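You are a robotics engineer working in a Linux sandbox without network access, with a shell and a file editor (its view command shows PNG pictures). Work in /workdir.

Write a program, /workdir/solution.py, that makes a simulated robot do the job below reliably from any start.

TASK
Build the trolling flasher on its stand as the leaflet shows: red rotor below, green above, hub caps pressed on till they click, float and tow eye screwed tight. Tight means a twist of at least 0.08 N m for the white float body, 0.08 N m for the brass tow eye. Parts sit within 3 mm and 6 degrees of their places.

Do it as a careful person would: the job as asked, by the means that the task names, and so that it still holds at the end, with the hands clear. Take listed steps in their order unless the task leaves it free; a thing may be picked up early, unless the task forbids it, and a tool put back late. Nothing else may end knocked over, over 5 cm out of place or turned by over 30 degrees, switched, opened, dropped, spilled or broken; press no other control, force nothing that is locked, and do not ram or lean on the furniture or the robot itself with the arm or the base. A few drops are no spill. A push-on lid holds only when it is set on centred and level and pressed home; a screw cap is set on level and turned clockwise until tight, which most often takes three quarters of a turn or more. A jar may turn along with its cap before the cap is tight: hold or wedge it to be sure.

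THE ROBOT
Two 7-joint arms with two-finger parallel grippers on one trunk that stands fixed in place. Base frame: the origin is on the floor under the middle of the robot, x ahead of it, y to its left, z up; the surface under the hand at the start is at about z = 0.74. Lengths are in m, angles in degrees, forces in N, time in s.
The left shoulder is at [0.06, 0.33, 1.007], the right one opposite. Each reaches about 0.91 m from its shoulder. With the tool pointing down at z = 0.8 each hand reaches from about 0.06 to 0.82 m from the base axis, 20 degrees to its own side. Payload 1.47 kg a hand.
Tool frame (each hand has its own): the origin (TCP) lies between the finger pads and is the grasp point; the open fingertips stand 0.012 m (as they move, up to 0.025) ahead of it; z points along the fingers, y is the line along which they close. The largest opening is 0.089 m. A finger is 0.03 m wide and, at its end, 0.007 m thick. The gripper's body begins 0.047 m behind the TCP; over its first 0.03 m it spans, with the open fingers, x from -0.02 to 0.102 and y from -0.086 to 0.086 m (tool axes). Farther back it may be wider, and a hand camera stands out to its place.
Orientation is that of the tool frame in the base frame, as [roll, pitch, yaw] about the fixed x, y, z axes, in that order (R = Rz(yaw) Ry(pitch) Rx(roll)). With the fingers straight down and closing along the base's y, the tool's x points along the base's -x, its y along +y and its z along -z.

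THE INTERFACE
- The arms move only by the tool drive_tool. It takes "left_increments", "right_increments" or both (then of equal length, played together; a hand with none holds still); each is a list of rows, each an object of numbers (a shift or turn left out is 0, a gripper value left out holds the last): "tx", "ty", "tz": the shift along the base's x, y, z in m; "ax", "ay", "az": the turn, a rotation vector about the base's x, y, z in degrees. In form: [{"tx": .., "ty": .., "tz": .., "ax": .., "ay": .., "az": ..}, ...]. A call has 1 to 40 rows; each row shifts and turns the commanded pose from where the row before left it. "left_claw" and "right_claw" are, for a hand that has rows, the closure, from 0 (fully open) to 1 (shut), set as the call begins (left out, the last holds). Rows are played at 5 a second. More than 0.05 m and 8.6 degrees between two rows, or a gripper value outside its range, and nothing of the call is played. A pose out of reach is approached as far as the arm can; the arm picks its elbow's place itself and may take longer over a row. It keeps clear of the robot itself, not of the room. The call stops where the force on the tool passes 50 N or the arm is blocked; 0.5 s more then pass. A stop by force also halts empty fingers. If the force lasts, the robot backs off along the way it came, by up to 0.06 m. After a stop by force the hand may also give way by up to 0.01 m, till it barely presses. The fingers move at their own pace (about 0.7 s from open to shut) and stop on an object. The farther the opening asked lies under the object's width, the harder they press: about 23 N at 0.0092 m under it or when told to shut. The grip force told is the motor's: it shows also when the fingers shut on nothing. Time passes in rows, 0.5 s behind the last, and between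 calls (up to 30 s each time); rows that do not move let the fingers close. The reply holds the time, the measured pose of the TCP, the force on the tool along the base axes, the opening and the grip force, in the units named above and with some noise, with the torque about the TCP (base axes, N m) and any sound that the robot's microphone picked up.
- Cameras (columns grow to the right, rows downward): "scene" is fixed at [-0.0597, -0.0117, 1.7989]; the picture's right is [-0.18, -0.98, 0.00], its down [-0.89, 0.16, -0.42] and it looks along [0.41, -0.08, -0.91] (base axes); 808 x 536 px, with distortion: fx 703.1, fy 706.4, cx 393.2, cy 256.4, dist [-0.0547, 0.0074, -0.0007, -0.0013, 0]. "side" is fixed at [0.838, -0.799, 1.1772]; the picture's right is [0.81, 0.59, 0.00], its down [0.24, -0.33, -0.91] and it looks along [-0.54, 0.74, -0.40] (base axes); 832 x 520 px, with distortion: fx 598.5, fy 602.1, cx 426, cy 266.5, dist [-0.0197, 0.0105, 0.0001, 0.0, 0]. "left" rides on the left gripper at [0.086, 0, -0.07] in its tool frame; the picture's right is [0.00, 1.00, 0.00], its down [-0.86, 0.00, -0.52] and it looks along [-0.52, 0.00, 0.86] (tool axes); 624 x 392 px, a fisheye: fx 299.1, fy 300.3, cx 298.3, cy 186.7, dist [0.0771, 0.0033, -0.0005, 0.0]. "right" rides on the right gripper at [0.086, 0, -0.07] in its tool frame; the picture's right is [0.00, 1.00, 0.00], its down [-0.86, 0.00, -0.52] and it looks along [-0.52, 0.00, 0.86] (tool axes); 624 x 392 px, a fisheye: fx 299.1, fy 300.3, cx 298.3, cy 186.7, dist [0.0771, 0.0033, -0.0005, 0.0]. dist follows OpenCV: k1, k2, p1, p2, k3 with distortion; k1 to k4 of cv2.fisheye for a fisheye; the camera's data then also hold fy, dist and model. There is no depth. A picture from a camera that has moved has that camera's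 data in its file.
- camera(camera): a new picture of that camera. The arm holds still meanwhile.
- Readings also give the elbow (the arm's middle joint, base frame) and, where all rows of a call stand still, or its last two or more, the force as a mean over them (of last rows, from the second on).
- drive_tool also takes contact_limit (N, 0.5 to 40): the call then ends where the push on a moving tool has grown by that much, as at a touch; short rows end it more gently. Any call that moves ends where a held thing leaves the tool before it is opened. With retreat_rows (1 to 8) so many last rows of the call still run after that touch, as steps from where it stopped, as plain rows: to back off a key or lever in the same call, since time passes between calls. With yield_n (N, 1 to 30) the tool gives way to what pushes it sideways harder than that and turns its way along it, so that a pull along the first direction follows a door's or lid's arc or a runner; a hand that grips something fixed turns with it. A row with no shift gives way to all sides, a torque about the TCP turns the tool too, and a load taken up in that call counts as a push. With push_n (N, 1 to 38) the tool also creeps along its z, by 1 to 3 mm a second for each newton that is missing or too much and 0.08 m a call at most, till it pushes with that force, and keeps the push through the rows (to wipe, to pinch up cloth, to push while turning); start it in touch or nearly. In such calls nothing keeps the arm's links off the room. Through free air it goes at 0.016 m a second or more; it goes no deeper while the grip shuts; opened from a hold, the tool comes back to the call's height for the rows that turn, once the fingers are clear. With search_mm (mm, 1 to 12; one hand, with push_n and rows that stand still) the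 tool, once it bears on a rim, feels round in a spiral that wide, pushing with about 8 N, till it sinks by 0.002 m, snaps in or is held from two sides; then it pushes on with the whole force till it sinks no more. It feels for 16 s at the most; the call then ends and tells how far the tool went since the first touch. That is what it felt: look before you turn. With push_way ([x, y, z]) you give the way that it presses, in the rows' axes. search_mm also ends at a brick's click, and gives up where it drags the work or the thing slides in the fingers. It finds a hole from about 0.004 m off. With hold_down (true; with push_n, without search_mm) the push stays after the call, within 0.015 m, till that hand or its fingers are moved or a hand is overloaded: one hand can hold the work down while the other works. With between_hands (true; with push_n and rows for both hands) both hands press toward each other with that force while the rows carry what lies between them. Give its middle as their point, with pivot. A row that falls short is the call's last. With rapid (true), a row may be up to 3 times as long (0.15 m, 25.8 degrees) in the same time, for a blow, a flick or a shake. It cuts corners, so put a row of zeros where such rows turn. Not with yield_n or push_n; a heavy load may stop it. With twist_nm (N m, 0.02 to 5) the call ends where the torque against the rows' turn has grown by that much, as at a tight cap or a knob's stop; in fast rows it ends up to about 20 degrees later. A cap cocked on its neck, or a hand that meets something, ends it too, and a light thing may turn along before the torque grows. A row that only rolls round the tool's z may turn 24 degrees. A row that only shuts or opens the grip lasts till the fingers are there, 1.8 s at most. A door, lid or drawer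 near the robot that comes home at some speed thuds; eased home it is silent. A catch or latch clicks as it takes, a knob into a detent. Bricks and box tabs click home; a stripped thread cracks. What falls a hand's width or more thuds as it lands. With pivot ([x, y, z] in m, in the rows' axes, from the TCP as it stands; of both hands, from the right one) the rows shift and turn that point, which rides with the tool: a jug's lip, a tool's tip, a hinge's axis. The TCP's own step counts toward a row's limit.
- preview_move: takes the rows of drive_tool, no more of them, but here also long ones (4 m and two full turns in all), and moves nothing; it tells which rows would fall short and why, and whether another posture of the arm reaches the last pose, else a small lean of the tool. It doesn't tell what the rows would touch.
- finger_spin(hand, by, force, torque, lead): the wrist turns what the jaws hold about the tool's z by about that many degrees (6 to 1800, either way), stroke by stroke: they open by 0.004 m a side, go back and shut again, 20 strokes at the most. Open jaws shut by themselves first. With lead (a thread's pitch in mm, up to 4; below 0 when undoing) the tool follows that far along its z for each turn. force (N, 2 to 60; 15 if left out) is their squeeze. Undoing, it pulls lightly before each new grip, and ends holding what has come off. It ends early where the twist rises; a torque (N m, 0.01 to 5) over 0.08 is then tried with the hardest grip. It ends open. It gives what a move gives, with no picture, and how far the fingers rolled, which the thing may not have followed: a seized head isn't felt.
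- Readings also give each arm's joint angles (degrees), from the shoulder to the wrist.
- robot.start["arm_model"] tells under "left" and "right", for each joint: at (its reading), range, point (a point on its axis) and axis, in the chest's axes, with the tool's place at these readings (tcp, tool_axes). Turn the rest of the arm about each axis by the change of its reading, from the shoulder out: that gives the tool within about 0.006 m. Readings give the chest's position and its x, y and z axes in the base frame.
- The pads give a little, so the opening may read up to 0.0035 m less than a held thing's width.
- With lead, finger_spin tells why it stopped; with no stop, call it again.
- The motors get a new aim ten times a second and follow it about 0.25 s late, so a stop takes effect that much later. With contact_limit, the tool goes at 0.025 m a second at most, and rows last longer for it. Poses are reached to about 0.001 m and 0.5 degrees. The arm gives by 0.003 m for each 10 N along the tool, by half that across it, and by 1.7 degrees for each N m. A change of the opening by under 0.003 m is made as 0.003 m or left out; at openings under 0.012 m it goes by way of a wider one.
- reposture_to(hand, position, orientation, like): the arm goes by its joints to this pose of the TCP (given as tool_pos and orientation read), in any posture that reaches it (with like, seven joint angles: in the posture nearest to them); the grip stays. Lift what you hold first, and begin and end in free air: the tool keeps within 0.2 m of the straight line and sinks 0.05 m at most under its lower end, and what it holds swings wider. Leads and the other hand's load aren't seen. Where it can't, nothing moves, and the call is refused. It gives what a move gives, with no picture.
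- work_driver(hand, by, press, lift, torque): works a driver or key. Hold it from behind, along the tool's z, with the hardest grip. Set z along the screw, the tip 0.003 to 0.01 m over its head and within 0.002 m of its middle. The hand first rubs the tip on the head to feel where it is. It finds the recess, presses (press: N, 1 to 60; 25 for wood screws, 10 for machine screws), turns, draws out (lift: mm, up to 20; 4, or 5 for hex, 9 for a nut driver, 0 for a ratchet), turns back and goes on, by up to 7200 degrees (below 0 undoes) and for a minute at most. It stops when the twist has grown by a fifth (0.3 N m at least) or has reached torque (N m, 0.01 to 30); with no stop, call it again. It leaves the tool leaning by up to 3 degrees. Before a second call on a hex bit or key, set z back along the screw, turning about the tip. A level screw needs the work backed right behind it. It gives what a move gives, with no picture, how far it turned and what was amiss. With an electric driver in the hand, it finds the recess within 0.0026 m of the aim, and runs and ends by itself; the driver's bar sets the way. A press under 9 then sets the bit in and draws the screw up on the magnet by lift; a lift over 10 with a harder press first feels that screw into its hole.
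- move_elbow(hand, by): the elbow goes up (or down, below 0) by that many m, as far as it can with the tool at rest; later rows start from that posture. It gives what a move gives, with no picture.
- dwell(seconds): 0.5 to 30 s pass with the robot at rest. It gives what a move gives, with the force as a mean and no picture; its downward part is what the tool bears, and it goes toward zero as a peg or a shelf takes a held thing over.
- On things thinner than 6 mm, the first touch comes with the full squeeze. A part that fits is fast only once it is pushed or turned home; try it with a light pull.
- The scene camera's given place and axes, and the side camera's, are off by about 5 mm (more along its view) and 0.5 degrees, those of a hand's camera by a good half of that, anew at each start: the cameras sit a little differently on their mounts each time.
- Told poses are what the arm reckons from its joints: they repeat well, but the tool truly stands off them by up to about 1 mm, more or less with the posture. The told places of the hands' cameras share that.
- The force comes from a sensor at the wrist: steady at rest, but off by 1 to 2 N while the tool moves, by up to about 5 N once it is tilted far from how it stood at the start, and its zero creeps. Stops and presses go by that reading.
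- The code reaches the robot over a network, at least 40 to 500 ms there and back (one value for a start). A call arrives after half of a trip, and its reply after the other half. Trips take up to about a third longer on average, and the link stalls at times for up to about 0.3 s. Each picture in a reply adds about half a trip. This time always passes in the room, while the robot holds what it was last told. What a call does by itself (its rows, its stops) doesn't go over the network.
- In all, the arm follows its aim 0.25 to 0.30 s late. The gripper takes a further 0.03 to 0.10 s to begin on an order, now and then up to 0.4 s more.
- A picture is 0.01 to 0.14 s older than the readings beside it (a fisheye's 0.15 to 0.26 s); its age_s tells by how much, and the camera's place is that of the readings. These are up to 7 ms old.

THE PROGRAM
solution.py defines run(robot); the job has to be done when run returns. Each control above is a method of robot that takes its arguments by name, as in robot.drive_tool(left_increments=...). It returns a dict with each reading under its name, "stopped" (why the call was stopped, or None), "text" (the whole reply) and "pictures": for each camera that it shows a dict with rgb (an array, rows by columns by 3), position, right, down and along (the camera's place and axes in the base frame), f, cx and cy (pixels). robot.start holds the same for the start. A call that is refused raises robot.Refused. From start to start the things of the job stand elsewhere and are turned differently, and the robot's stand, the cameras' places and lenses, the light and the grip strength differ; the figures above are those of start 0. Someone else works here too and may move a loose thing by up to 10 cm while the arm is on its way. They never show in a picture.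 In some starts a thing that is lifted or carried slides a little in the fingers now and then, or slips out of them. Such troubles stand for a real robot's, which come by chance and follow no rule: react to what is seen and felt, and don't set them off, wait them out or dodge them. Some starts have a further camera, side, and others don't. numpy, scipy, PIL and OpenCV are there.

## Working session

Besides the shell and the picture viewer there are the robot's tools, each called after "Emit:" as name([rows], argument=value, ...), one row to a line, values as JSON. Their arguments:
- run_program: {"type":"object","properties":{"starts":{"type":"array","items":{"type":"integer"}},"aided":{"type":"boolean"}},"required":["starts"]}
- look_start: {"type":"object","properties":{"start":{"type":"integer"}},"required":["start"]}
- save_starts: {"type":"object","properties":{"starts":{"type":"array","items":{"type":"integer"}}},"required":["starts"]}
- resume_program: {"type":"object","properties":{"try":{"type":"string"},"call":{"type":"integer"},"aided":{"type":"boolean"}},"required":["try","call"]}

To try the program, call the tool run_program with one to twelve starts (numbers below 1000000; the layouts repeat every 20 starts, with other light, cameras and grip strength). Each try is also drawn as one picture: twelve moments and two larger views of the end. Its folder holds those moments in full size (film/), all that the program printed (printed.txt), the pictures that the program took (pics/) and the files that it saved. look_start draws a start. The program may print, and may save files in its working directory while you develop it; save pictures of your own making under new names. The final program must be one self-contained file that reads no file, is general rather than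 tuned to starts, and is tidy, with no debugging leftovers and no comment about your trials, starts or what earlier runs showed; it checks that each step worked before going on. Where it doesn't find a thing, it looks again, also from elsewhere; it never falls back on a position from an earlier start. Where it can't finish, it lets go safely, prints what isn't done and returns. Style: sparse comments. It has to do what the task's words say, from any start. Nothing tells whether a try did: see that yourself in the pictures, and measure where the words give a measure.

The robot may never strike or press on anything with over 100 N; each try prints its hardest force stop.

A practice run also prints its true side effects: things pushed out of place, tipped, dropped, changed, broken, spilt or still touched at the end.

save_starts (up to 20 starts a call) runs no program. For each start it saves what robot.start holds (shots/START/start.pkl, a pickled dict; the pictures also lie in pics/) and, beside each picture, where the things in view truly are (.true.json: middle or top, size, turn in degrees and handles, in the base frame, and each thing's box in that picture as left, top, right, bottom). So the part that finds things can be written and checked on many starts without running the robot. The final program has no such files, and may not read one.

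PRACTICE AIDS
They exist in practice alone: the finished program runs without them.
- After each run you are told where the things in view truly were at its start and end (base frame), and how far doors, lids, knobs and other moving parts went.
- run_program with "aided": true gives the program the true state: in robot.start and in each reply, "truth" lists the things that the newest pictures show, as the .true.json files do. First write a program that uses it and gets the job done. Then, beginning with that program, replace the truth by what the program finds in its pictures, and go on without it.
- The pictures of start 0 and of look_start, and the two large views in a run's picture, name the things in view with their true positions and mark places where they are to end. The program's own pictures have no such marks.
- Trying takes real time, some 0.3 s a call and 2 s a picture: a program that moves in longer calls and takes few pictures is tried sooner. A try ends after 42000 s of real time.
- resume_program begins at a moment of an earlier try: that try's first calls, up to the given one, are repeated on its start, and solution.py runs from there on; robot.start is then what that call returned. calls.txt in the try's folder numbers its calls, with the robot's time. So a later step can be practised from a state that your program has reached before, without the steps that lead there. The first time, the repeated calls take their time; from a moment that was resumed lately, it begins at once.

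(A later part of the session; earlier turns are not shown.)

```bash
cd /workdir; cat src/j_plan.py; cat src/g_room.py
```

```text
# ------------------------------------------------------------------ grasps

# Room (mm a side) between pads and part before a grip, and on letting go.
GAPE, LEEWAY = 2.5, 2.5
STANDOFF, LIFT = 0.05, 0.022


def face(x=(0, 0), y=(0, 0), z=(0, 0)):
    return box(*[np.linspace(a, b, int((b - a) / 1.2) + 1) for a, b in (x, y, z)])


def pinches(kind):
    """Ways to squeeze a part: closing direction, width, points between the pads, step between grasps, and a cost.

    The part can be set on from those that cost less than 0.5.
    """
    if kind.sort == 'keel':
        return [(Y, 12, face(x=(-18, 18), z=(0, 32)), 4, 0), (X, 36, face(y=(-6, 6), z=(0, 32)), 4, 0.3),
                (X, 5, face(z=(34, 86)), 5, 1), (Y, 5, face(z=(34, 86)), 5, 1)]
    if kind.sort == 'bead':
        return [(Y, 14.8, face(z=(1.5, 10.5)), 2, 0), (Z, 12, lathe((5, 6), sides=12), 3, 0.7)]
    if kind.sort == 'hub':
        return [(turn(Z * a) @ Y, *pinch) for a in range(0, 90, 15)
                for pinch in ((15, face(z=(11.5, 24)), 3, 0), (56, face(z=(0, 11.5)), 3, 0.3))]
    if kind.sort == 'cap':
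        return [(Y, 17.4, face(z=(1.5, 10.3)), 1.5, 0), (Y, 47, face(z=(-2, 3.5)), 3, 1)]
    if kind.sort == 'float':
        return [(Y, 5, face(z=(46, 110)), 6, 0), (Y, 30, face(z=(15, 35)), 4, 0.5), (Y, 16, face(z=(0, 7.4)), 3, 0.7)]
    if kind.sort == 'eye':
        return [(Y, 4, face(x=(-10, 10), z=(13, 28)), 3, 0),
                (X, 26, face(y=(-2, 2), z=(13, 19)), 3, 1), (Z, 29.7, face(x=(-6, 6), y=(-2, 2), z=(14.85, 14.85)), 3, 1.2),
                *[(turn(Z * a) @ X, 14, face(z=(0, 7.5)), 1.5, 0.5) for a in range(0, 180, 30)]]
    pitch = turn(X * (30 if kind.colour == RED else -30))
    return [(Y, 12, face(x=(-7.5, 11), z=(0, 11)), 2, 0),
            (pitch @ Z, 1, face(x=(22, 62), y=(-12, 12))[::3] @ pitch.T + [0, 0, 5.5], 6, 0.7),
            (Y, 8, face(x=(-4, 4), z=(-9, 0)), 3, 0.5), (X, 8, face(y=(-4, 4), z=(-9, 0)), 3, 0.5)]


def pad_places(faces, cloud, width, step):
    """Where the pads' ends may lie (x and z of the tool's axes, in which the points are given), with a cost for each."""
    reach = int((np.ptp(faces[:, 0]) / 2 + 13) / step)
    x = (faces[:, 0].min() + faces[:, 0].max()) / 2 + step * np.arange(-reach, reach + 1)
    z = np.arange(faces[:, 2].min() + 3.5, faces[:, 2].max() + 3.7 + step, min(step * 0.7, 4))
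    grid = len(z), len(x)
    x, z = (a.reshape(-1, 1) for a in np.meshgrid(x, z))
    weight = np.clip(np.minimum(14.7 - np.abs(faces[:, 0] - x), 19.4 - np.abs(faces[:, 2] - z + 20.6)) / 2.5, 0, 1)
    share = weight / (weight.sum(1, keepdims=True) + 1e-9)
    middle = share @ faces
    spread = np.sqrt(np.maximum(share @ (faces ** 2).sum(1) - (middle ** 2).sum(1), 0)) * weight.max(1)
    out, aside, ahead = np.abs(cloud[:, 1] - faces[0, 1]) - width / 2, np.abs(cloud[:, 0] - x), cloud[:, 2] - z
    finger = np.maximum(np.maximum(aside - 15, ahead), out - GAPE - np.where(ahead < -9, 14, 7.2))
    palm = np.maximum(aside - 32, ahead + finger_tip(width) + 47) - 3
    spare = np.minimum(np.where(out > 0.4, finger, 9), palm).min(1)
    cost = 2.5 / (spread + 0.01) + 0.015 * np.abs(middle[:, 0] - x[:, 0]) + 0.25 * np.maximum(0, 3 - spare)
    cost = np.where((spread > 1.3) & (spare > 1), cost, 99).reshape(grid)
    shallower = np.minimum.accumulate(np.vstack([np.full(grid[1], 99), cost[:-1]]))
    return np.c_[x, z, cost.ravel()][(cost < shallower - 0.02).ravel()]


class Grasps:
    """Poses of the tool in a part's frame. Those of one family differ only by a shift."""

    def __init__(self, rows):
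        self.T, self.width, self.cost, self.sets, family = (np.array(column) for column in zip(*rows))
        _, self.first, self.family = np.unique(family, return_index=True, return_inverse=True)

    def fingers(self, gape):
        """Points on the fingers' ends, in the part's frame."""
        x, side, out, z = np.array([*itertools.product((-14, 0, 14), (-1, 1), (0, 7.2 + gape), (0,)),
                                    *itertools.product((-15, 15), (-1, 1), (5,), (-9, -20))]).T
        tips = np.array([finger_tip(w) for w in self.width])[:, None]
        local = np.stack(np.broadcast_arrays(x, side * (self.width[:, None] / 2 + out), tips + z), -1) * MM
        return local @ self.T[:, :3, :3].transpose(0, 2, 1) + self.T[:, None, :3, 3]


@functools.cache
def grasps_of(kind):
    cloud = np.vstack([kind.shape.cloud, kind.shape.edge[kind.shape.sharp]]) / MM
    rows, families = [], itertools.count(0, 2)
    for closing, width, faces, step, extra in pinches(kind):
        for a in range(0, 360, 10 if kind.sort == 'vane' and not extra else 15):
            R = turn(closing * a) @ frame(closing, -Z if abs(closing[2]) < 0.8 else X)[:3, :3]
            family, y = next(families), faces[0] @ R[:, 1]
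            for x, z, cost in pad_places(faces @ R, cloud @ R, width, step):
                T = pose(R, R @ [x, y, z - finger_tip(width)] * MM)
                straight = a == 0 and abs(x) < 0.1
                sets = extra < 0.5 and (straight or kind.sort not in ('cap', 'float', 'eye'))
                rows += [(T @ pose(turn(Z * 180 * k)), width, cost + extra, sets, family + k) for k in (0, 1)]
    return Grasps(rows)


def twins(kind, T):
    """The poses in which a part looks just as it does in this one."""
    poses = [T @ pose(turn(Z * a)) for a in range(0, 360, kind.spin or 15)]
    if kind.sort == 'bead':
        poses += [S @ pose(turn(X * 180), Z * 12 * MM) for S in poses]
    return np.array(poses)


def unspun(kind, T, before):
    """A round part's new pose, without the turn about its axis that no picture can show."""
    return T if kind.spin else pose(swing(before[:3, 2], T[:3, 2]) @ before[:3, :3], T[:3, 3])


def cheapest(bounds, exact, tries=400):
    """The best of exact(i), a tuple that begins with a cost no less than bounds[i], or None."""
    best = None
    for i in np.argsort(bounds, kind='stable')[:tries]:
        if bounds[i] >= (best[0] - 0.15 if best else np.inf):
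            break
        found = exact(i)
        if found and (not best or found[0] < best[0]):
            best = found
    return best


def crowding(clear):
    return np.where(clear > 0.7 * MM, 0.35 * np.maximum(0, 3.5 - clear / MM), np.inf)


class Holds:
    """How well a hand can take a part at one of some places, or set it on there, with each grasp."""

    def __init__(self, hand, grasps, places, space, setting):
        self.hand, self.grasps, self.places, self.space, self.setting = hand, grasps, places, space, setting
        self.gape = LEEWAY if setting else GAPE
        tools = places[:, None] @ grasps.T[grasps.first]
        lean = np.degrees(np.arccos(np.clip(-tools[..., 2, 2], -1, 1)))
        tried = (lean < 78) & (np.bincount(grasps.family, grasps.sets) >= setting)
        self.q, cost = np.zeros((*lean.shape, 7)), np.full(lean.shape, np.inf)
        if tried.any():
            self.q[tried], cost[tried] = hand.chain.solve(tools[tried])
        cost += 6 * np.maximum(0, (space.room.stand[1, 3] - tools[..., 1, 3] + 0.2 * tools[..., 1, 2]) * hand.side)
        self.loose = np.where(grasps.sets >= setting, (cost + (lean / 50) ** 2)[:, grasps.family], np.inf)
        self.bounds, self.fingers = self.loose.copy(), grasps.fingers(self.gape)
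        for bounds, T in zip(self.bounds, places):
            ok = np.isfinite(bounds)
            if ok.any():
                bounds[ok] += crowding(space.of_points(apply(T, self.fingers[ok])).min(1))
        self.bound, self.known = self.bounds.min(0), {}

    def check(self, place, g):
        T, q = self.places[place] @ self.grasps.T[g], self.q[place, self.grasps.family[g]]
        opening = self.grasps.width[g] + 2 * self.gape
        near = self.space.of_bodies(gripper(T, self.grasps.width[g])[:1], 0.004)
        way = Z if self.setting else -T[:3, 2]
        for shift in (0 * Z, 0.012 * way, 0.028 * way, STANDOFF * way, LIFT * Z):
            if near > 0.7 * MM:
                stance = Stance(self.hand.chain, shifted(T, shift), q, opening)
                near = min(near, self.space.of_bodies(stance.bodies[1:], 0.008) - 0.003,
                           self.space.of_arms(stance, 0.004), self.space.of_bodies(stance.bodies[:1], 0.004))
        if near > 0.7 * MM:
            return max(self.bounds[place, g], self.loose[place, g] + crowding(near)), self.places[place]

    def exact(self, g):
        """Cost and place for one grasp, or None."""
        if g not in self.known:
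            self.known[g] = cheapest(self.bounds[:, g], lambda place: self.check(place, g))
        return self.known[g]


def taking_over(G, width, ends):
    """Cost and grasp for a hand that takes a part over from the grasp G and then sets it on."""
    grasps, giver = ends.grasps, gripper(G, width + 2 * LEEWAY)
    spread = np.degrees(np.arccos(np.clip(grasps.T[:, :3, 2] @ G[:3, 2], -1, 1)))
    loose = np.where((spread > 55) & (spread < 145), grasps.cost + ((spread - 90) / 45) ** 2, np.inf)
    bounds = loose + ends.bound
    ok = np.flatnonzero(np.isfinite(bounds))
    if len(ok):
        points = apply(inv(G), ends.fingers[ok].reshape(-1, 3))
        bounds[ok] += crowding(giver[0][0].distance(points).reshape(len(ok), -1).min(1) - MM)

    def exact(g):
        near, opening = 0.005, grasps.width[g] + 2 * GAPE
        for a, b in ((0, 0), (0.012, 0), (0, 0.012), (0.03, 0), (0, 0.03)):
            if near > 1.7 * MM:
                these, those = gripper(backed(G, a), width + 2 * LEEWAY), gripper(backed(grasps.T[g], b), opening)
                near = min(apart(these[:1], those[:1], near), apart(these[1:], those, 0.009) - 0.004,
                           apart(these[:1], those[1:], 0.009) - 0.004)
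        end = near > 1.7 * MM and ends.exact(g)
        return end and (max(bounds[g], loose[g] + end[0] + crowding(near - MM)), g)

    return cheapest(bounds, exact, 25)


def plan_pick(starts, ends):
    """Cost, hand, grasp, the part's pose for it, and whether the other hand has to take over; or None."""
    plans = []
    for hand, start in starts.items():
        def direct(g):
            first = start.exact(g)
            last = first and ends[hand].exact(g)
            return last and (start.grasps.cost[g] + first[0] + last[0], hand, g, first[1], False)

        plans.append(cheapest(start.grasps.cost + start.bound + ends[hand].bound, direct))
    for hand, start in starts.items():
        def handed(g):
            first = start.exact(g)
            last = first and taking_over(start.grasps.T[g], start.grasps.width[g], ends[hand.other])
            return last and (start.grasps.cost[g] + first[0] + last[0] + 2, hand, g, first[1], True)

        bounds = start.grasps.cost + start.bound + (start.grasps.cost + ends[hand.other].bound).min() + 2.6
        limit = min([plan[0] for plan in plans if plan], default=np.inf)
        plans.append(cheapest(np.where(bounds < limit, bounds, np.inf), handed))
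    return min((plan for plan in plans if plan), key=lambda plan: plan[0], default=None)


def plan_meeting(giver, G, width, space):
    """Where in the air the other hand can take the giver's part with the grasp G: the part's pose, or None."""
    taker, own = giver.other, inv(giver.grip)
    local = frame(own[:3, 2] - G[:3, 2], own[:3, 2] + G[:3, 2], (own[:3, 3] + G[:3, 3]) / 2)
    across, centre = -Y * giver.side, space.room.stand[:3, 3]
    places, bounds = [], []
    for x, y, z, yaw, pitch in itertools.product((-0.1, 0), (-0.24, -0.16, 0.16, 0.24), (0.09, 0.14, 0.2, 0.27),
                                                 (-30, 0, 30), (-25, 0)):
        spot = np.array([np.mean([T[0, 3] for _, T in space.room.trays]) + 0.03 + x, centre[1] + y, TABLE + z])
        R = turn(Z * yaw) @ turn(Y * pitch)
        places.append(frame(R @ across, R @ -Z, spot) @ inv(local))
        bounds.append(5 * z + 2 * norm(spot - giver.T[:3, 3]))
    places = np.array(places)
    (qa, first), (qb, second) = giver.chain.solve(places @ own), taker.chain.solve(places @ G)

    def exact(i):
        held = giver.stance(places[i] @ own, qa[i])
        stances = [held, Stance(giver.chain, backed(places[i] @ own, STANDOFF), qa[i], giver.opening + 2 * LEEWAY),
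                   Stance(taker.chain, places[i] @ G, qb[i], width + 2 * GAPE),
                   Stance(taker.chain, backed(places[i] @ G, STANDOFF), qb[i], OPEN)]
        if (all(space.clearance(stance, 0.02) > 0.018 for stance in stances)
                and Space(space.room, [], [held]).of_arms(stances[2], 0.01) > 0.005):
            return bounds[i], places[i]

    bounds = bounds + first + second
    found = cheapest(bounds, exact)
    return found and found[1]


def outlooks():
    """Tool poses whose camera looks at the origin, each with the camera's direction from there and a cost."""
    rows = []
    for yaw, rise, far, roll, off in itertools.product(range(0, 360, 15), (12, 22, 35, 50, 65), (0.15, 0.18, 0.22, 0.28),
                                                       (-50, 0, 50), (-20, -5, 10)):
        R = turn(Z * yaw) @ turn(Y * rise)
        T = frame(R @ Z, R @ X, R @ X * -far) @ pose(turn(Z * roll) @ turn(X * off)) @ inv(MOUNT)
        rows.append((T, R @ -X, (far - 0.15) * 14 + (angle(T[:3, 2], -Z) / 75) ** 2))
    return [np.array(column) for column in zip(*rows)]


OUTLOOKS, OUTLOOK_SIDES, OUTLOOK_COSTS = outlooks()
OUTERMOST = np.vstack([box((-15, 15), (-50, 50), (12,)), box((0,), (-80, 80), (-45,)), box((-22, 32), (-53, 53), (-47, -110)),
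                       box((-57, 104), (0,), (-85,))]) * MM


def plan_look(hand, points, space, bodies, banned=(), side=None, apart_by=80, rise=40):
    """A pose from which the hand's camera shows the points past the bodies, from `apart_by` degrees off a side."""
    centre = points.mean(0)
    poses = np.concatenate([OUTLOOKS, [shifted(hand.T, -centre)]])
    poses[:, :3, 3] += centre
    camera = hand.T @ MOUNT
    far, aim = norm(camera[:3, 3] - centre), angle(camera[:3, 2], centre - camera[:3, 3])
    sides = np.vstack([OUTLOOK_SIDES, unit(camera[:3, 3] - centre)])
    bounds = np.r_[OUTLOOK_COSTS, (far - 0.15) * 14 if aim < 24 else np.inf]
    bounds += ((np.degrees(np.arcsin(sides[:, 2])) - rise) / 35) ** 2
    if side is not None:
        bounds += ((np.degrees(np.arccos(np.clip(sides @ unit(side), -1, 1))) - apart_by) / (0.45 * apart_by)) ** 2
    bounds += 12 * np.maximum(0, 0.1 - (poses[:, :3, 3] - 0.1 * poses[:, :3, 2] - space.room.stand[:3, 3])[:, 1] * hand.side)
    bounds += np.abs(hand.chain.roll(poses) - hand.chain.roll(hand.T)) / 300
    for T in banned:
        bounds[(np.linalg.norm(poses[:, :3, 3] - T[:3, 3], axis=1) < 0.04) & (poses[:, :3, 2] @ T[:3, 2] > 0.93)] = np.inf
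    tried = np.flatnonzero(bounds < bounds.min() + 6)
    around = Space(space.room, space.bodies + [body for other in space.others for body in other.bodies[1:]])
    corners = OUTERMOST @ poses[tried, :3, :3].transpose(0, 2, 1) + poses[tried, None, :3, 3]
    bounds[tried[around.of_points(corners, 0.02).min(1) < 0.018]] = np.inf
    bounds += 2 * np.maximum(0, poses[:, :2, 2] @ unit(hand.chain.shoulder - centre)[:2])
    tried = np.argsort(bounds)[:300]
    q, cost = hand.chain.solve(poses[tried])

    def exact(i):
        T = poses[tried[i]]
        eye = apply(T, MOUNT[:3, 3])
        if space.clearance(hand.stance(T, q[i], OPEN), 0.014) > 0.012:
            hidden = np.any([shape.hides(apply(inv(S), eye), apply(inv(S), points), -4 * MM)
                             for shape, S in bodies + gripper(T, OPEN)[:1]], 0)
            return bounds[tried[i]] + cost[i] + 3 * hidden.mean(), T

    found = cheapest(bounds[tried] + cost, exact, 150)
    return found and found[1]

# ---------------------------------------------------------------- the room

class Ground:
    """The table seen from above, as several pictures show it together."""

    CELL, CORNER, SIZE = 0.004, np.array([0.1, -0.8]), (225, 425)

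    def __init__(self, views):
        self.xy = np.moveaxis(np.indices(self.SIZE), 0, -1) * self.CELL + self.CORNER
        points = np.dstack([self.xy, np.full(self.SIZE, TABLE + 0.008)]).reshape(-1, 3)
        seen = np.zeros((len(points), 3), np.float32)
        for view in views:
            uv = view.project(points).round().astype(int)
            ok = ((uv >= 0) & (uv < view.size)).all(1)
            if view.fisheye:
                ok &= np.linalg.norm(points - view.eye, axis=1) < 0.55
            seen[ok] += view.share(np.array([MAT, WOOD, GREY]), (uv[ok, 1:], uv[ok, :1]))
        mat, wood, grey = np.moveaxis(seen.reshape(*self.SIZE, 3), -1, 0)
        self.wood = (wood > 0.5) & (wood > mat)
        self.mat = (mat > 0.5) & (mat > 0.15 * grey) & ~self.wood
        self.grey = (grey > 0.5) & ~self.mat & ~self.wood

    @classmethod
    def cells(cls, points):
        i = np.clip(((points[..., :2] - cls.CORNER) / cls.CELL + 0.5).astype(int), 0, np.array(cls.SIZE) - 1)
        return i[..., 0], i[..., 1]

    def local(self, T):
        return np.moveaxis((self.xy - T[:2, 3]) @ T[:2, :2], -1, 0)

    def match(self, inside, outside, x, y, yaws):
        """Best pose of a rectangle that is filled with one thing and bordered by another, and how well it fits."""
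        half = int((math.hypot(max(np.abs(x)), y) + 0.03) / self.CELL)
        grid = np.moveaxis(np.mgrid[-half:half + 1, -half:half + 1], 0, -1) * self.CELL
        best = (-1, None)
        for yaw in yaws:
            a, b = np.moveaxis(grid @ turn(Z * yaw)[:2, :2], -1, 0)
            out = np.maximum(np.maximum(x[0] - a, a - x[1]), np.abs(b) - y)
            fit = 0
            for image, kernel in ((inside, (out < 0) & (out > -0.04)), (outside, (out > 0) & (out < 0.02) & (a < x[2]))):
                fit = fit + cv2.filter2D(image.astype(np.float32), -1, kernel / kernel.sum() / 2,
                                         borderType=cv2.BORDER_CONSTANT)
            i = np.unravel_index(fit.argmax(), fit.shape)
            if fit[i] > best[0]:
                best = (fit[i], pose(turn(Z * yaw), [*self.xy[i], TABLE]))
        return best

    def trays(self):
        found, wood = [], self.wood.copy()
        for _ in range(2):
            fit, T = self.match(wood, self.mat, (-0.115, 0.115, 1), 0.13, range(-42, 43, 6))
            a, b = self.local(T)
            wood[(np.abs(a) < 0.14) & (np.abs(b) < 0.15)] = False
            if fit > 0.55:
                found.append(T)
        return sorted(found, key=lambda T: -T[1, 3])

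    def stand(self):
        fit, T = self.match(self.grey, self.mat | self.wood, (-0.06, 0.06, 1), 0.06, range(0, 90, 6))
        return T if fit > 0.7 else None

    def heights(self):
        """Height map of the tall things round the work: leaflet, bin and wall."""
        clear = cv2.morphologyEx((self.mat | self.wood).astype(np.uint8), cv2.MORPH_OPEN, np.ones((4, 4)))
        clear = cv2.morphologyEx(clear, cv2.MORPH_CLOSE, np.ones((38, 38)), borderValue=0)
        middle = np.median(self.xy[self.wood & (self.xy[..., 0] < 0.75)][:, 0])
        height = np.where((cv2.dilate(1 - clear, np.ones((7, 7))) > 0) & (self.xy[..., 0] > middle), 0.12, 0)
        fit, leaflet = self.match(self.grey & (self.xy[..., 0] > middle), self.mat, (0, 0.06, 0.02), 0.21,
                                  range(-24, 25, 2))
        a, b = self.local(leaflet)
        zone = (a > -0.03) & (a < 0.3) & (np.abs(b) < 0.26)
        height[zone] = np.where(np.abs(b) < 0.225, np.clip((a + 0.006) * 1.73, 0, 0.29), 0)[zone]
        left = self.xy[0, np.flatnonzero(clear.sum(0) > 10).max(), 1]
        height[self.xy[..., 1] > left + 0.01] = 2
        clear[(a > -0.005) & (np.abs(b) < 0.225)] = 0
        return TABLE + height, clear > 0


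def fit_flat(shape, T, views, turns):
    """Fits a thing that stands on the table, trying each of the turns that its outline leaves open."""
    near, fits = views_of(T[:3, 3], views, 6), []
    for a in turns:
        S, offsets = refine(shape, T @ pose(turn(Z * a)), near, (6, 4, 3, 2), (8, 8, 0.02, 0.01, 0.01, 8), play=0.7)
        fits.append((judge(shape, S, near, offsets)[3], pose(turn(Z * heading(S[:3, 0])), [*S[:2, 3], TABLE])))
    return max(fits, key=lambda fit: fit[0])


class Room:
    """The table with the trays and the stand that parts lie on, and the tall things round it."""

    LEVELS = TABLE + np.array([0, 12, 24]) * MM

    def __init__(self, ground):
        self.heights, self.open = ground.heights()
        self.trays, self.stand = [], None

    def fit_trays(self, places, views):
        fits = [[fit_flat(shape, T, views, (0, 180)) for shape in (TRAY, KEEL_TRAY)] for T in places]
        gains = [holder[0] - plain[0] for plain, holder in fits]
        self.trays = [(KEEL_TRAY, fit[1][1]) if gain == max(gains) else (TRAY, fit[0][1]) for fit, gain in zip(fits, gains)]

    @property
    def fixtures(self):
        return self.trays + ([] if self.stand is None else [(STAND, self.stand)])

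    def allows(self, points):
        return self.open[Ground.cells(points)]

    def above(self, points):
        """Roughly how far the points are from the table and the tall things."""
        height = self.heights[Ground.cells(points)]
        return (points[..., 2] - height) * np.where(height > TABLE, 0.5, 1)

    def support(self, points):
        """How far the points are from what parts lie on."""
        flat = points.reshape(-1, 3)
        d = flat[:, 2] - TABLE
        for shape, T in self.fixtures if d.min() < 0.06 else ():
            local = apply(inv(T), flat)
            near = (np.abs(local - shape.middle) < shape.half + 0.025).all(1)
            if near.any():
                far = shape.distance(local[near])
                if shape in SLOT_PLACES and far.min() < 0:
                    far[(far < 0) & (SLOT.distance(apply(inv(SLOT_PLACES[shape]), local[near])) < 0)] = 0
                d[near] = np.minimum(d[near], far)
        return d.reshape(points.shape[:-1])

    def distance(self, points):
        return np.minimum(self.above(points), self.support(points))

    def seats(self, kind):
        """Poses in which a part stands in a socket."""
        if kind.sort == 'vane':
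            return [T @ seat @ pose(turn(Z * a)) for _, T in self.trays for seat in RACK_SEATS for a in (0, 90, 180, 270)]
        return [T @ KEEL_SEAT for shape, T in self.trays if shape is KEEL_TRAY and kind.sort == 'keel']
```

```bash
cd /workdir; cat src/a_geom.py src/b_shape.py src/c_parts.py src/e_fit.py
```

```text
"""Builds the trolling flasher on its stand.

Parts are located by fitting their shapes to hand-camera pictures. A part that
cannot be picked up the way it has to be set on is passed from hand to hand.
Every part is measured again in the fingers, and checked once it is in place.
"""
import copy
import functools
import itertools
import math

import cv2
import numpy as np
from scipy.spatial import ConvexHull
from scipy.spatial.transform import Rotation

MM = 0.001
X, Y, Z = np.eye(3)
HANDS = ('left', 'right')
OTHER = {'left': 'right', 'right': 'left'}


# ---------------------------------------------------------------- geometry

def norm(v):
    return float(np.linalg.norm(v))


def unit(v):
    v = np.asarray(v, float)
    return v / (np.linalg.norm(v, axis=-1, keepdims=True) + 1e-12)


def turn(vector):
    """Rotation matrix of a rotation vector in degrees."""
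    return cv2.Rodrigues(np.radians(np.asarray(vector, float)))[0]


def turn_of(R):
    return Rotation.from_matrix(R[:3, :3]).as_rotvec(degrees=True)


def angle(a, b):
    return math.degrees(math.atan2(norm(np.cross(a, b)), float(np.dot(a, b))))


def heading(v):
    return math.degrees(math.atan2(v[1], v[0]))


def wrap(a, period=360.0):
    return (a + period / 2) % period - period / 2


def swing(a, b):
    """Smallest rotation that takes direction a to b."""
    axis = np.cross(a, b)
    if norm(axis) < 1e-9:
        axis = np.cross(a, X if abs(a[0]) < 0.9 else Y)
    return turn(unit(axis) * angle(a, b))


def pose(R=None, p=(0, 0, 0)):
    T = np.eye(4)
    if R is not None:
        T[:3, :3] = R
    T[:3, 3] = p
    return T


def inv(T):
    return pose(T[:3, :3].T, -T[:3, :3].T @ T[:3, 3])


def apply(T, points):
    return np.asarray(points) @ T[:3, :3].T + T[:3, 3]


def shifted(T, by):
    return pose(T[:3, :3], T[:3, 3] + by)


def turned(T, R, about):
    return pose(R @ T[:3, :3], about + R @ (T[:3, 3] - about))


def frame(y, z, p=(0, 0, 0)):
    y = unit(y)
    z = unit(z - y * np.dot(y, z))
    return pose(np.column_stack([np.cross(y, z), y, z]), p)


def pointing_down(yaw, p):
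    """Tool pose with the fingers down and the camera looking towards yaw."""
    return pose(turn(Z * yaw) @ np.diag([-1.0, 1.0, -1.0]), p)


def gap(A, B):
    return norm(A[:3, 3] - B[:3, 3]), norm(turn_of(A[:3, :3] @ B[:3, :3].T))


def between(A, B, s):
    R = turn(turn_of(B[:3, :3] @ A[:3, :3].T) * s) @ A[:3, :3]
    return pose(R, A[:3, 3] * (1 - s) + B[:3, 3] * s)


# ------------------------------------------------------------------ shapes

def box(x, y, z):
    return np.array(list(itertools.product(x, y, z)), float)


def lathe(*profile, sides=32):
    a = np.linspace(0, 2 * np.pi, sides, endpoint=False)
    return np.vstack([np.c_[r * np.cos(a), r * np.sin(a), np.full(sides, z)] for r, z in profile])


def oblong(x, y, z):
    return np.array([[x[0], y[0], z], [x[1], y[0], z], [x[1], y[1], z], [x[0], y[1], z]], float)


class Shape:
    """Convex solids (vertices in mm, colour), with the rims of holes drawn on them."""

    def __init__(self, solids, rims=(), spacing=1.5):
        self.solids, self.planes, self.rims, edges, skin = [], [], rims, [], []
        rng = np.random.default_rng(0)
        for vertices, colour in solids:
            V = vertices * MM
            hull = ConvexHull(V)
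            eq = hull.equations
            self.solids.append((V[hull.vertices], colour))
            self.planes.append(eq[np.unique(np.round(eq, 5) + 0.0, axis=0, return_index=True)[1]])
            for i, corners in enumerate(hull.simplices):
                for k, j in enumerate(hull.neighbors[i]):
                    bend = eq[i, :3] @ eq[j, :3]
                    if j > i and bend < 0.9999:
                        a, b = V[np.delete(corners, k)]
                        edges.append((a, b, eq[i, :3], eq[j, :3], bend < 0.6, colour))
            tri = V[hull.simplices]
            area = np.linalg.norm(np.cross(tri[:, 1] - tri[:, 0], tri[:, 2] - tri[:, 0]), axis=1) / 2
            count = int(area.sum() / (2 * spacing * MM) ** 2) + 20
            face = np.searchsorted(np.cumsum(area), (np.arange(count) + 0.5) * area.sum() / count)
            points = np.einsum('ij,ijk->ik', rng.dirichlet([1, 1, 1], count), tri[face])
            skin.append(np.c_[points, eq[face, :3], np.full((count, 2), (colour, area.sum() / count))])
        for loop, normal in rims:
            for a, b in zip(loop * MM, np.roll(loop, 1, 0) * MM):
                edges.append((a, b, normal, normal, True, HOLE))
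        rows = []
        for a, b, n1, n2, sharp, colour in edges:
            count = max(1, round(norm(b - a) / (spacing * MM)))
            weight = min(1.0, norm(b - a) / (spacing * MM))
            for s in (np.arange(count) + 0.5) / count:
                rows.append(np.r_[a + s * (b - a), unit(b - a), n1, n2, sharp, colour, weight])
        self.starts = np.cumsum([0] + [len(p) for p in self.planes[:-1]])
        self.planes = np.vstack(self.planes)
        rows, skin = np.array(rows), np.vstack(skin)
        rows = rows[self.distance(rows[:, :3]) > -0.1 * MM]
        skin = skin[self.distance(skin[:, :3] + skin[:, 3:6] * 0.1 * MM) > 0]
        self.edge, self.along, self.n1, self.n2 = rows[:, :3], rows[:, 3:6], rows[:, 6:9], rows[:, 9:12]
        self.sharp, self.edge_colour, self.weight = rows[:, 12] > 0, rows[:, 13].astype(int), rows[:, 14]
        self.skin, self.spacing = skin, spacing
        self.colours = np.array([colour for _, colour in solids])
        self.vertices = np.vstack([v for v, _ in self.solids])
        self.middle = (self.vertices.min(0) + self.vertices.max(0)) / 2
        self.half = self.vertices.max(0) - self.middle
        self.radius = np.linalg.norm(self.vertices - self.middle, axis=1).max()
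        cloud = np.vstack([self.vertices, self.edge[self.sharp], skin[:, :3]])
        self.cloud = cloud[np.sort(np.unique(np.round(cloud / (2 * spacing * MM)), axis=0, return_index=True)[1])]

    def distance(self, points):
        d = points @ self.planes[:, :3].T + self.planes[:, 3]
        return np.maximum.reduceat(d, self.starts, axis=1).min(1)

    def nearest(self, points, reach):
        """Least distance of the points from the shape, up to `reach`."""
        points = points[(np.abs(points - self.middle) < self.half + max(reach, 0)).all(1)]
        return min(reach, self.distance(points).min()) if len(points) else reach

    def depths(self, eye, rays):
        """How far each ray from the eye runs before it meets each solid."""
        slope = rays @ self.planes[:, :3].T
        t = -(self.planes[:, :3] @ eye + self.planes[:, 3] + 0.02 * MM) / np.where(slope == 0, 1e-12, slope)
        enter = np.maximum.reduceat(np.where(slope < 0, t, 0), self.starts, axis=1)
        leave = np.minimum.reduceat(np.where(slope < 0, 9, t), self.starts, axis=1)
        return np.where(enter < leave, enter, np.inf)

    def hides(self, eye, points, beyond=-0.25 * MM):
        """Whether the ray from the eye meets the shape before (or up to `beyond` behind) each point."""
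        return self.depths(eye, unit(points - eye)).min(1) < np.linalg.norm(points - eye, axis=1) + beyond


def joined(bodies):
    """One shape out of several (shape, pose) pairs."""
    return Shape([(apply(T, v) / MM, colour) for shape, T in bodies for v, colour in shape.solids],
                 [(apply(T, loop * MM) / MM, T[:3, :3] @ side) for shape, T in bodies for loop, side in shape.rims])


RED, GREEN, PINK, GOLD, ORANGE, PALE, GREY, WOOD, MAT, HOLE = range(10)
HOLE_RADIUS = 17 * MM


def bore(radius, height):
    return [(lathe((radius, height), sides=16), Z), (lathe((radius, 0), sides=16), -Z)]


def vane_shape(colour):
    x = np.array([11, 16, 23, 31, 40, 49, 58, 67, 75, 82.0])
    w = np.array([6.8, 9.65, 12.5, 14.4, 15.3, 14.9, 13.15, 10.1, 5.6, 0.3])
    leaf = np.vstack([np.c_[x, side * w, np.full(len(x), z)] for side in (-1, 1) for z in (-0.5, 0.5)])
    leaf = leaf @ turn(X * (30 if colour == RED else -30)).T + [0, 0, 5.5]
    peg = np.vstack([box((-4, 4), (-4, 4), (-9, 0)), oblong((-3, 3), (-3, 3), -10)])
    return Shape([(box((-7.5, 11), (-6, 6), (0, 11)), colour), (peg, colour), (leaf, PALE)])


def hub_shape(colour):
    holes = [(oblong((12.9, 21.1), (-4.1, 4.1), z) @ turn(Z * 90 * k).T, side)
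             for k in range(4) for z, side in ((11.7, Z), (0, -Z))]
    return Shape([(lathe((28.2, 0), (28.2, 11.7), sides=64), colour), (lathe((7.3, 11.7), (7.3, 24)), colour)],
                 holes + bore(3.2, 24), spacing=2)


def cap_shape(colour):
    return Shape([(lathe((23.5, 0), (23.5, 1.5), sides=64), colour), (lathe((8.7, 1.5), (8.7, 10.3)), colour)],
                 bore(2.6, 10.3), spacing=2)


def eye_shape():
    outline = ((6.4, 7.6), (13, 14.9), (11.7, 26.1), (7.2, 29.7))
    plate = np.array([(side * w, y, z) for w, z in outline for side in (-1, 1) for y in (-2, 2)])
    holes = [(lathe((3.6, 2), sides=16) @ turn(X * side * -90).T + [0, 0, 21.5], side * Y) for side in (-1, 1)]
    return Shape([(lathe((7, 0), (7, 8)), GOLD), (plate, GOLD)], holes + [(lathe((2.4, 0), sides=12), -Z)])


def pins(*places):
    return [(box((x - 2, x + 2), (y - 2, y + 2), (12, 17)), WOOD) for x, y in places]


def finger_tip(opening):
    """How far (mm) the fingertips stand ahead of the tool's origin."""
    return math.sqrt(55 ** 2 - (opening / 2 - 8.98) ** 2) - 30.04


@functools.lru_cache(64)
def finger_shape(opening):
    tip, solids = finger_tip(opening), []
    for side in (-1, 1):
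        a, b, c, d = side * (opening / 2 + np.array([0, 2.4, 7.2, 14]))
        for half, y, end in ((14.7, (a, b), tip - 1.2), (15, (b, c), tip)):
            solids.append((np.vstack([box((-half, half), y, (tip - 40, end - 1.5)), box((-13.3, 13.3), y, (end,))]), GREY))
        solids.append((box((-7, 7), (c, d), (tip - 40, tip - 11)), GREY))
    return Shape(solids)


@functools.lru_cache(64)
def link_shape(opening):
    """The links behind the fingers, and the gripper's housing."""
    tip, half = finger_tip(opening), opening / 2
    swung = math.atan2(half - 8.98, tip + 30.04) - math.atan2(35.5, 42)
    elbow = np.array([35, -91]) + np.array([[52, 20], [40, -2]]) @ turn(Z * -math.degrees(swung))[:2, :2].T
    link = [(half + 3, tip - 40), (half + 16, tip - 38), (half + 34, tip - 58), (14, -76), (35, -98), *elbow]
    solids = [np.array([(x, side * y, z) for y, z in link for x in (-15, 15)]) for side in (-1, 1)]
    return Shape([(vertices, GREY) for vertices in solids + [box((-22, 32), (-53, 53), (-110, -47))]], spacing=6)


def gripper(T, opening):
    opening = max(0, round(opening * 2) / 2)
    return [(finger_shape(opening), T), (link_shape(opening), T), (WRIST, T)]


WRIST = Shape([(vertices, GREY) for vertices in (
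    lathe((45, -290), (45, -100), sides=12), box((-57, -22), (-18, 18), (-122, -85)), box((69, 104), (-16, 16), (-93, -57)),
    np.vstack([box((30, 45), (-7, 7), (-132, -118)), box((78, 92), (-7, 7), (-90, -76))]))], spacing=8)
BEAD = Shape([(lathe((6, 0), (7.4, 1.5), (7.4, 10.5), (6, 12)), PINK)], bore(3.6, 12), spacing=1.2)
KEEL = Shape([(box((-18, 18), (-6, 6), (0, 32)), GOLD), (lathe((2.35, 32), (2.35, 85.8), (1.4, 87), sides=16), PALE)])
FLOAT = Shape([(lathe((8, 0), (8, 7.4)), GOLD), (lathe((8.3, 7.4), (15, 15), (15, 21)), PALE),
               (lathe((15, 21), (15, 29)), ORANGE), (lathe((15, 29), (15, 35), (7.3, 44)), PALE),
               (lathe((2.35, 44), (2.35, 109.8), (1.4, 111), sides=16), PALE)])
EYE = eye_shape()
STAND = Shape([(box((-60, 60), (-60, 60), (0, 12)), GREY), (box((-28.1, 28.1), (-15.4, 15.4), (12, 31.7)), PALE)],
              [(oblong((-18.2, 18.2), (-6.2, 6.2), 31.7), Z)], spacing=3)
BOARD = [(box((-115, 115), (-130, 130), (0, 12)), WOOD), (box((18, 42), (-120, 120), (12, 24)), WOOD)]
TRAY = Shape(BOARD + pins((-80, 95), (-80, 45), (-25, 82)), spacing=5)
KEEL_TRAY = Shape(BOARD + pins((-80, -45), (-80, -95)) + [(box((-45, -15), (-108, -52), (12, 24)), WOOD)], spacing=5)
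RACK_SEATS = [pose(None, np.array([30, y, 24]) * MM) for y in (-93, -31, 31, 93)]
KEEL_SEAT = pose(turn(Z * 90), np.array([-30, -80, 13]) * MM)
SLOT = Shape([(box((-20, 20), (-8, 8), (0, 22)), HOLE)], spacing=10)
SLOT_PLACES = {KEEL_TRAY: KEEL_SEAT, STAND: pose(None, Z * 16 * MM)}


def refine(shape, T, views, reaches=(6, 4, 3, 2, 2), slack=(20, 20, 20, 40, 40, 40), axes=None, play=0.0,
           pivot=None, inner=0.6):
    """Moves the pose until the shape's edges lie on those of the pictures.

    `slack` is how far (mm, degrees) it may be off, along and about `axes`;
    `play` is how far (mm) the cameras may disagree with each other.
    """
    start, count = T, len(views)
    pivot = shape.middle if pivot is None else pivot
    A = np.kron(np.eye(2), np.eye(3) if axes is None else axes)
    prior = A @ np.diag(1 / (np.array(slack) * np.repeat([MM, np.pi / 180], 3)) ** 2) @ A.T
    offsets = np.zeros((count, 3))
    for reach in reaches:
        middle = apply(T, pivot)
        rows, misses, weights = [], [], []
        for k, view in enumerate(views):
            line = Outline(view, shape, shifted(T, offsets[k]))
            if len(line.uv) < 4:
                continue
            (line.search if reach > 6 else line.measure)(reach)
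            side = line.side @ T[:3, :3].T
            J = np.zeros((len(side), 6 + 3 * count))
            J[:, :3] = J[:, 6 + 3 * k:9 + 3 * k] = side
            J[:, 3:6] = np.cross(apply(T, line.points) - middle, side)
            rows.append(J * line.scale[:, None])
            misses.append(line.offset)
            weights.append(line.weight * line.strength * np.where(line.outer, 1.0, inner))
        if not rows:
            break
        J, miss, weight = np.vstack(rows), np.concatenate(misses), np.concatenate(weights)
        P = np.eye(6 + 3 * count) / (max(play, 1e-3) * MM) ** 2
        P[:6, :6] = prior
        away = np.r_[middle - apply(start, pivot), np.radians(turn_of(T @ inv(start))), offsets.ravel()]
        x = np.zeros(len(P))
        for width in (0.6, 0.3, 0.2):
            w = weight / (1 + ((miss - J @ x) / (width * reach)) ** 2) ** 2 / 0.8 ** 2
            x = np.linalg.solve((J.T * w) @ J + P, (J.T * w) @ miss - P @ away)
        T = shifted(turned(T, turn(np.degrees(x[3:6])), middle), x[:3])
        offsets += x[6:].reshape(-1, 3)
    return T, offsets


MOUNT = pose(Rotation.from_euler('xyz', [-31.14, 0, 90], degrees=True).as_matrix(), [0.0863, 0, -0.0705])
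KNUCKLES = Shape([(box((-20, 20), (-90, 90), (-47, -21)), GREY)], spacing=20)


def calibrate(views, opening):
    """Where a hand's camera truly sits in the tool frame, from the open fingers in its pictures."""
    view = copy.copy(views[0])
    view.signal = sum(v.signal for v in views) / len(views)
    view.T, view.hands, view.blockers = MOUNT, [], [(KNUCKLES, np.eye(4))]
    fingers = finger_shape(opening)
    line = Outline(view, fingers, np.eye(4))
    points, across = line.points[line.outer][::2], line.across[line.outer][::2]
    best = np.zeros(3)
    for step, probe in ((2 * MM, 4), (0.5 * MM, 1.5)):
        shifts = best + step * box(*[range(-4, 5)] * 3)
        uv = view.project(points + shifts[:, None])
        contrast = sample(view.signal, uv + probe * across)[..., 0] - sample(view.signal, uv - probe * across)[..., 0]
        best = shifts[contrast.clip(-5, 15).mean(1).argmax()]
    T = refine(fingers, pose(None, best), [view], (3, 2, 2, 1.5), (3, 3, 3, 0.25, 0.25, 0.25), pivot=view.eye, inner=0)[0]
    return inv(T) @ MOUNT
```

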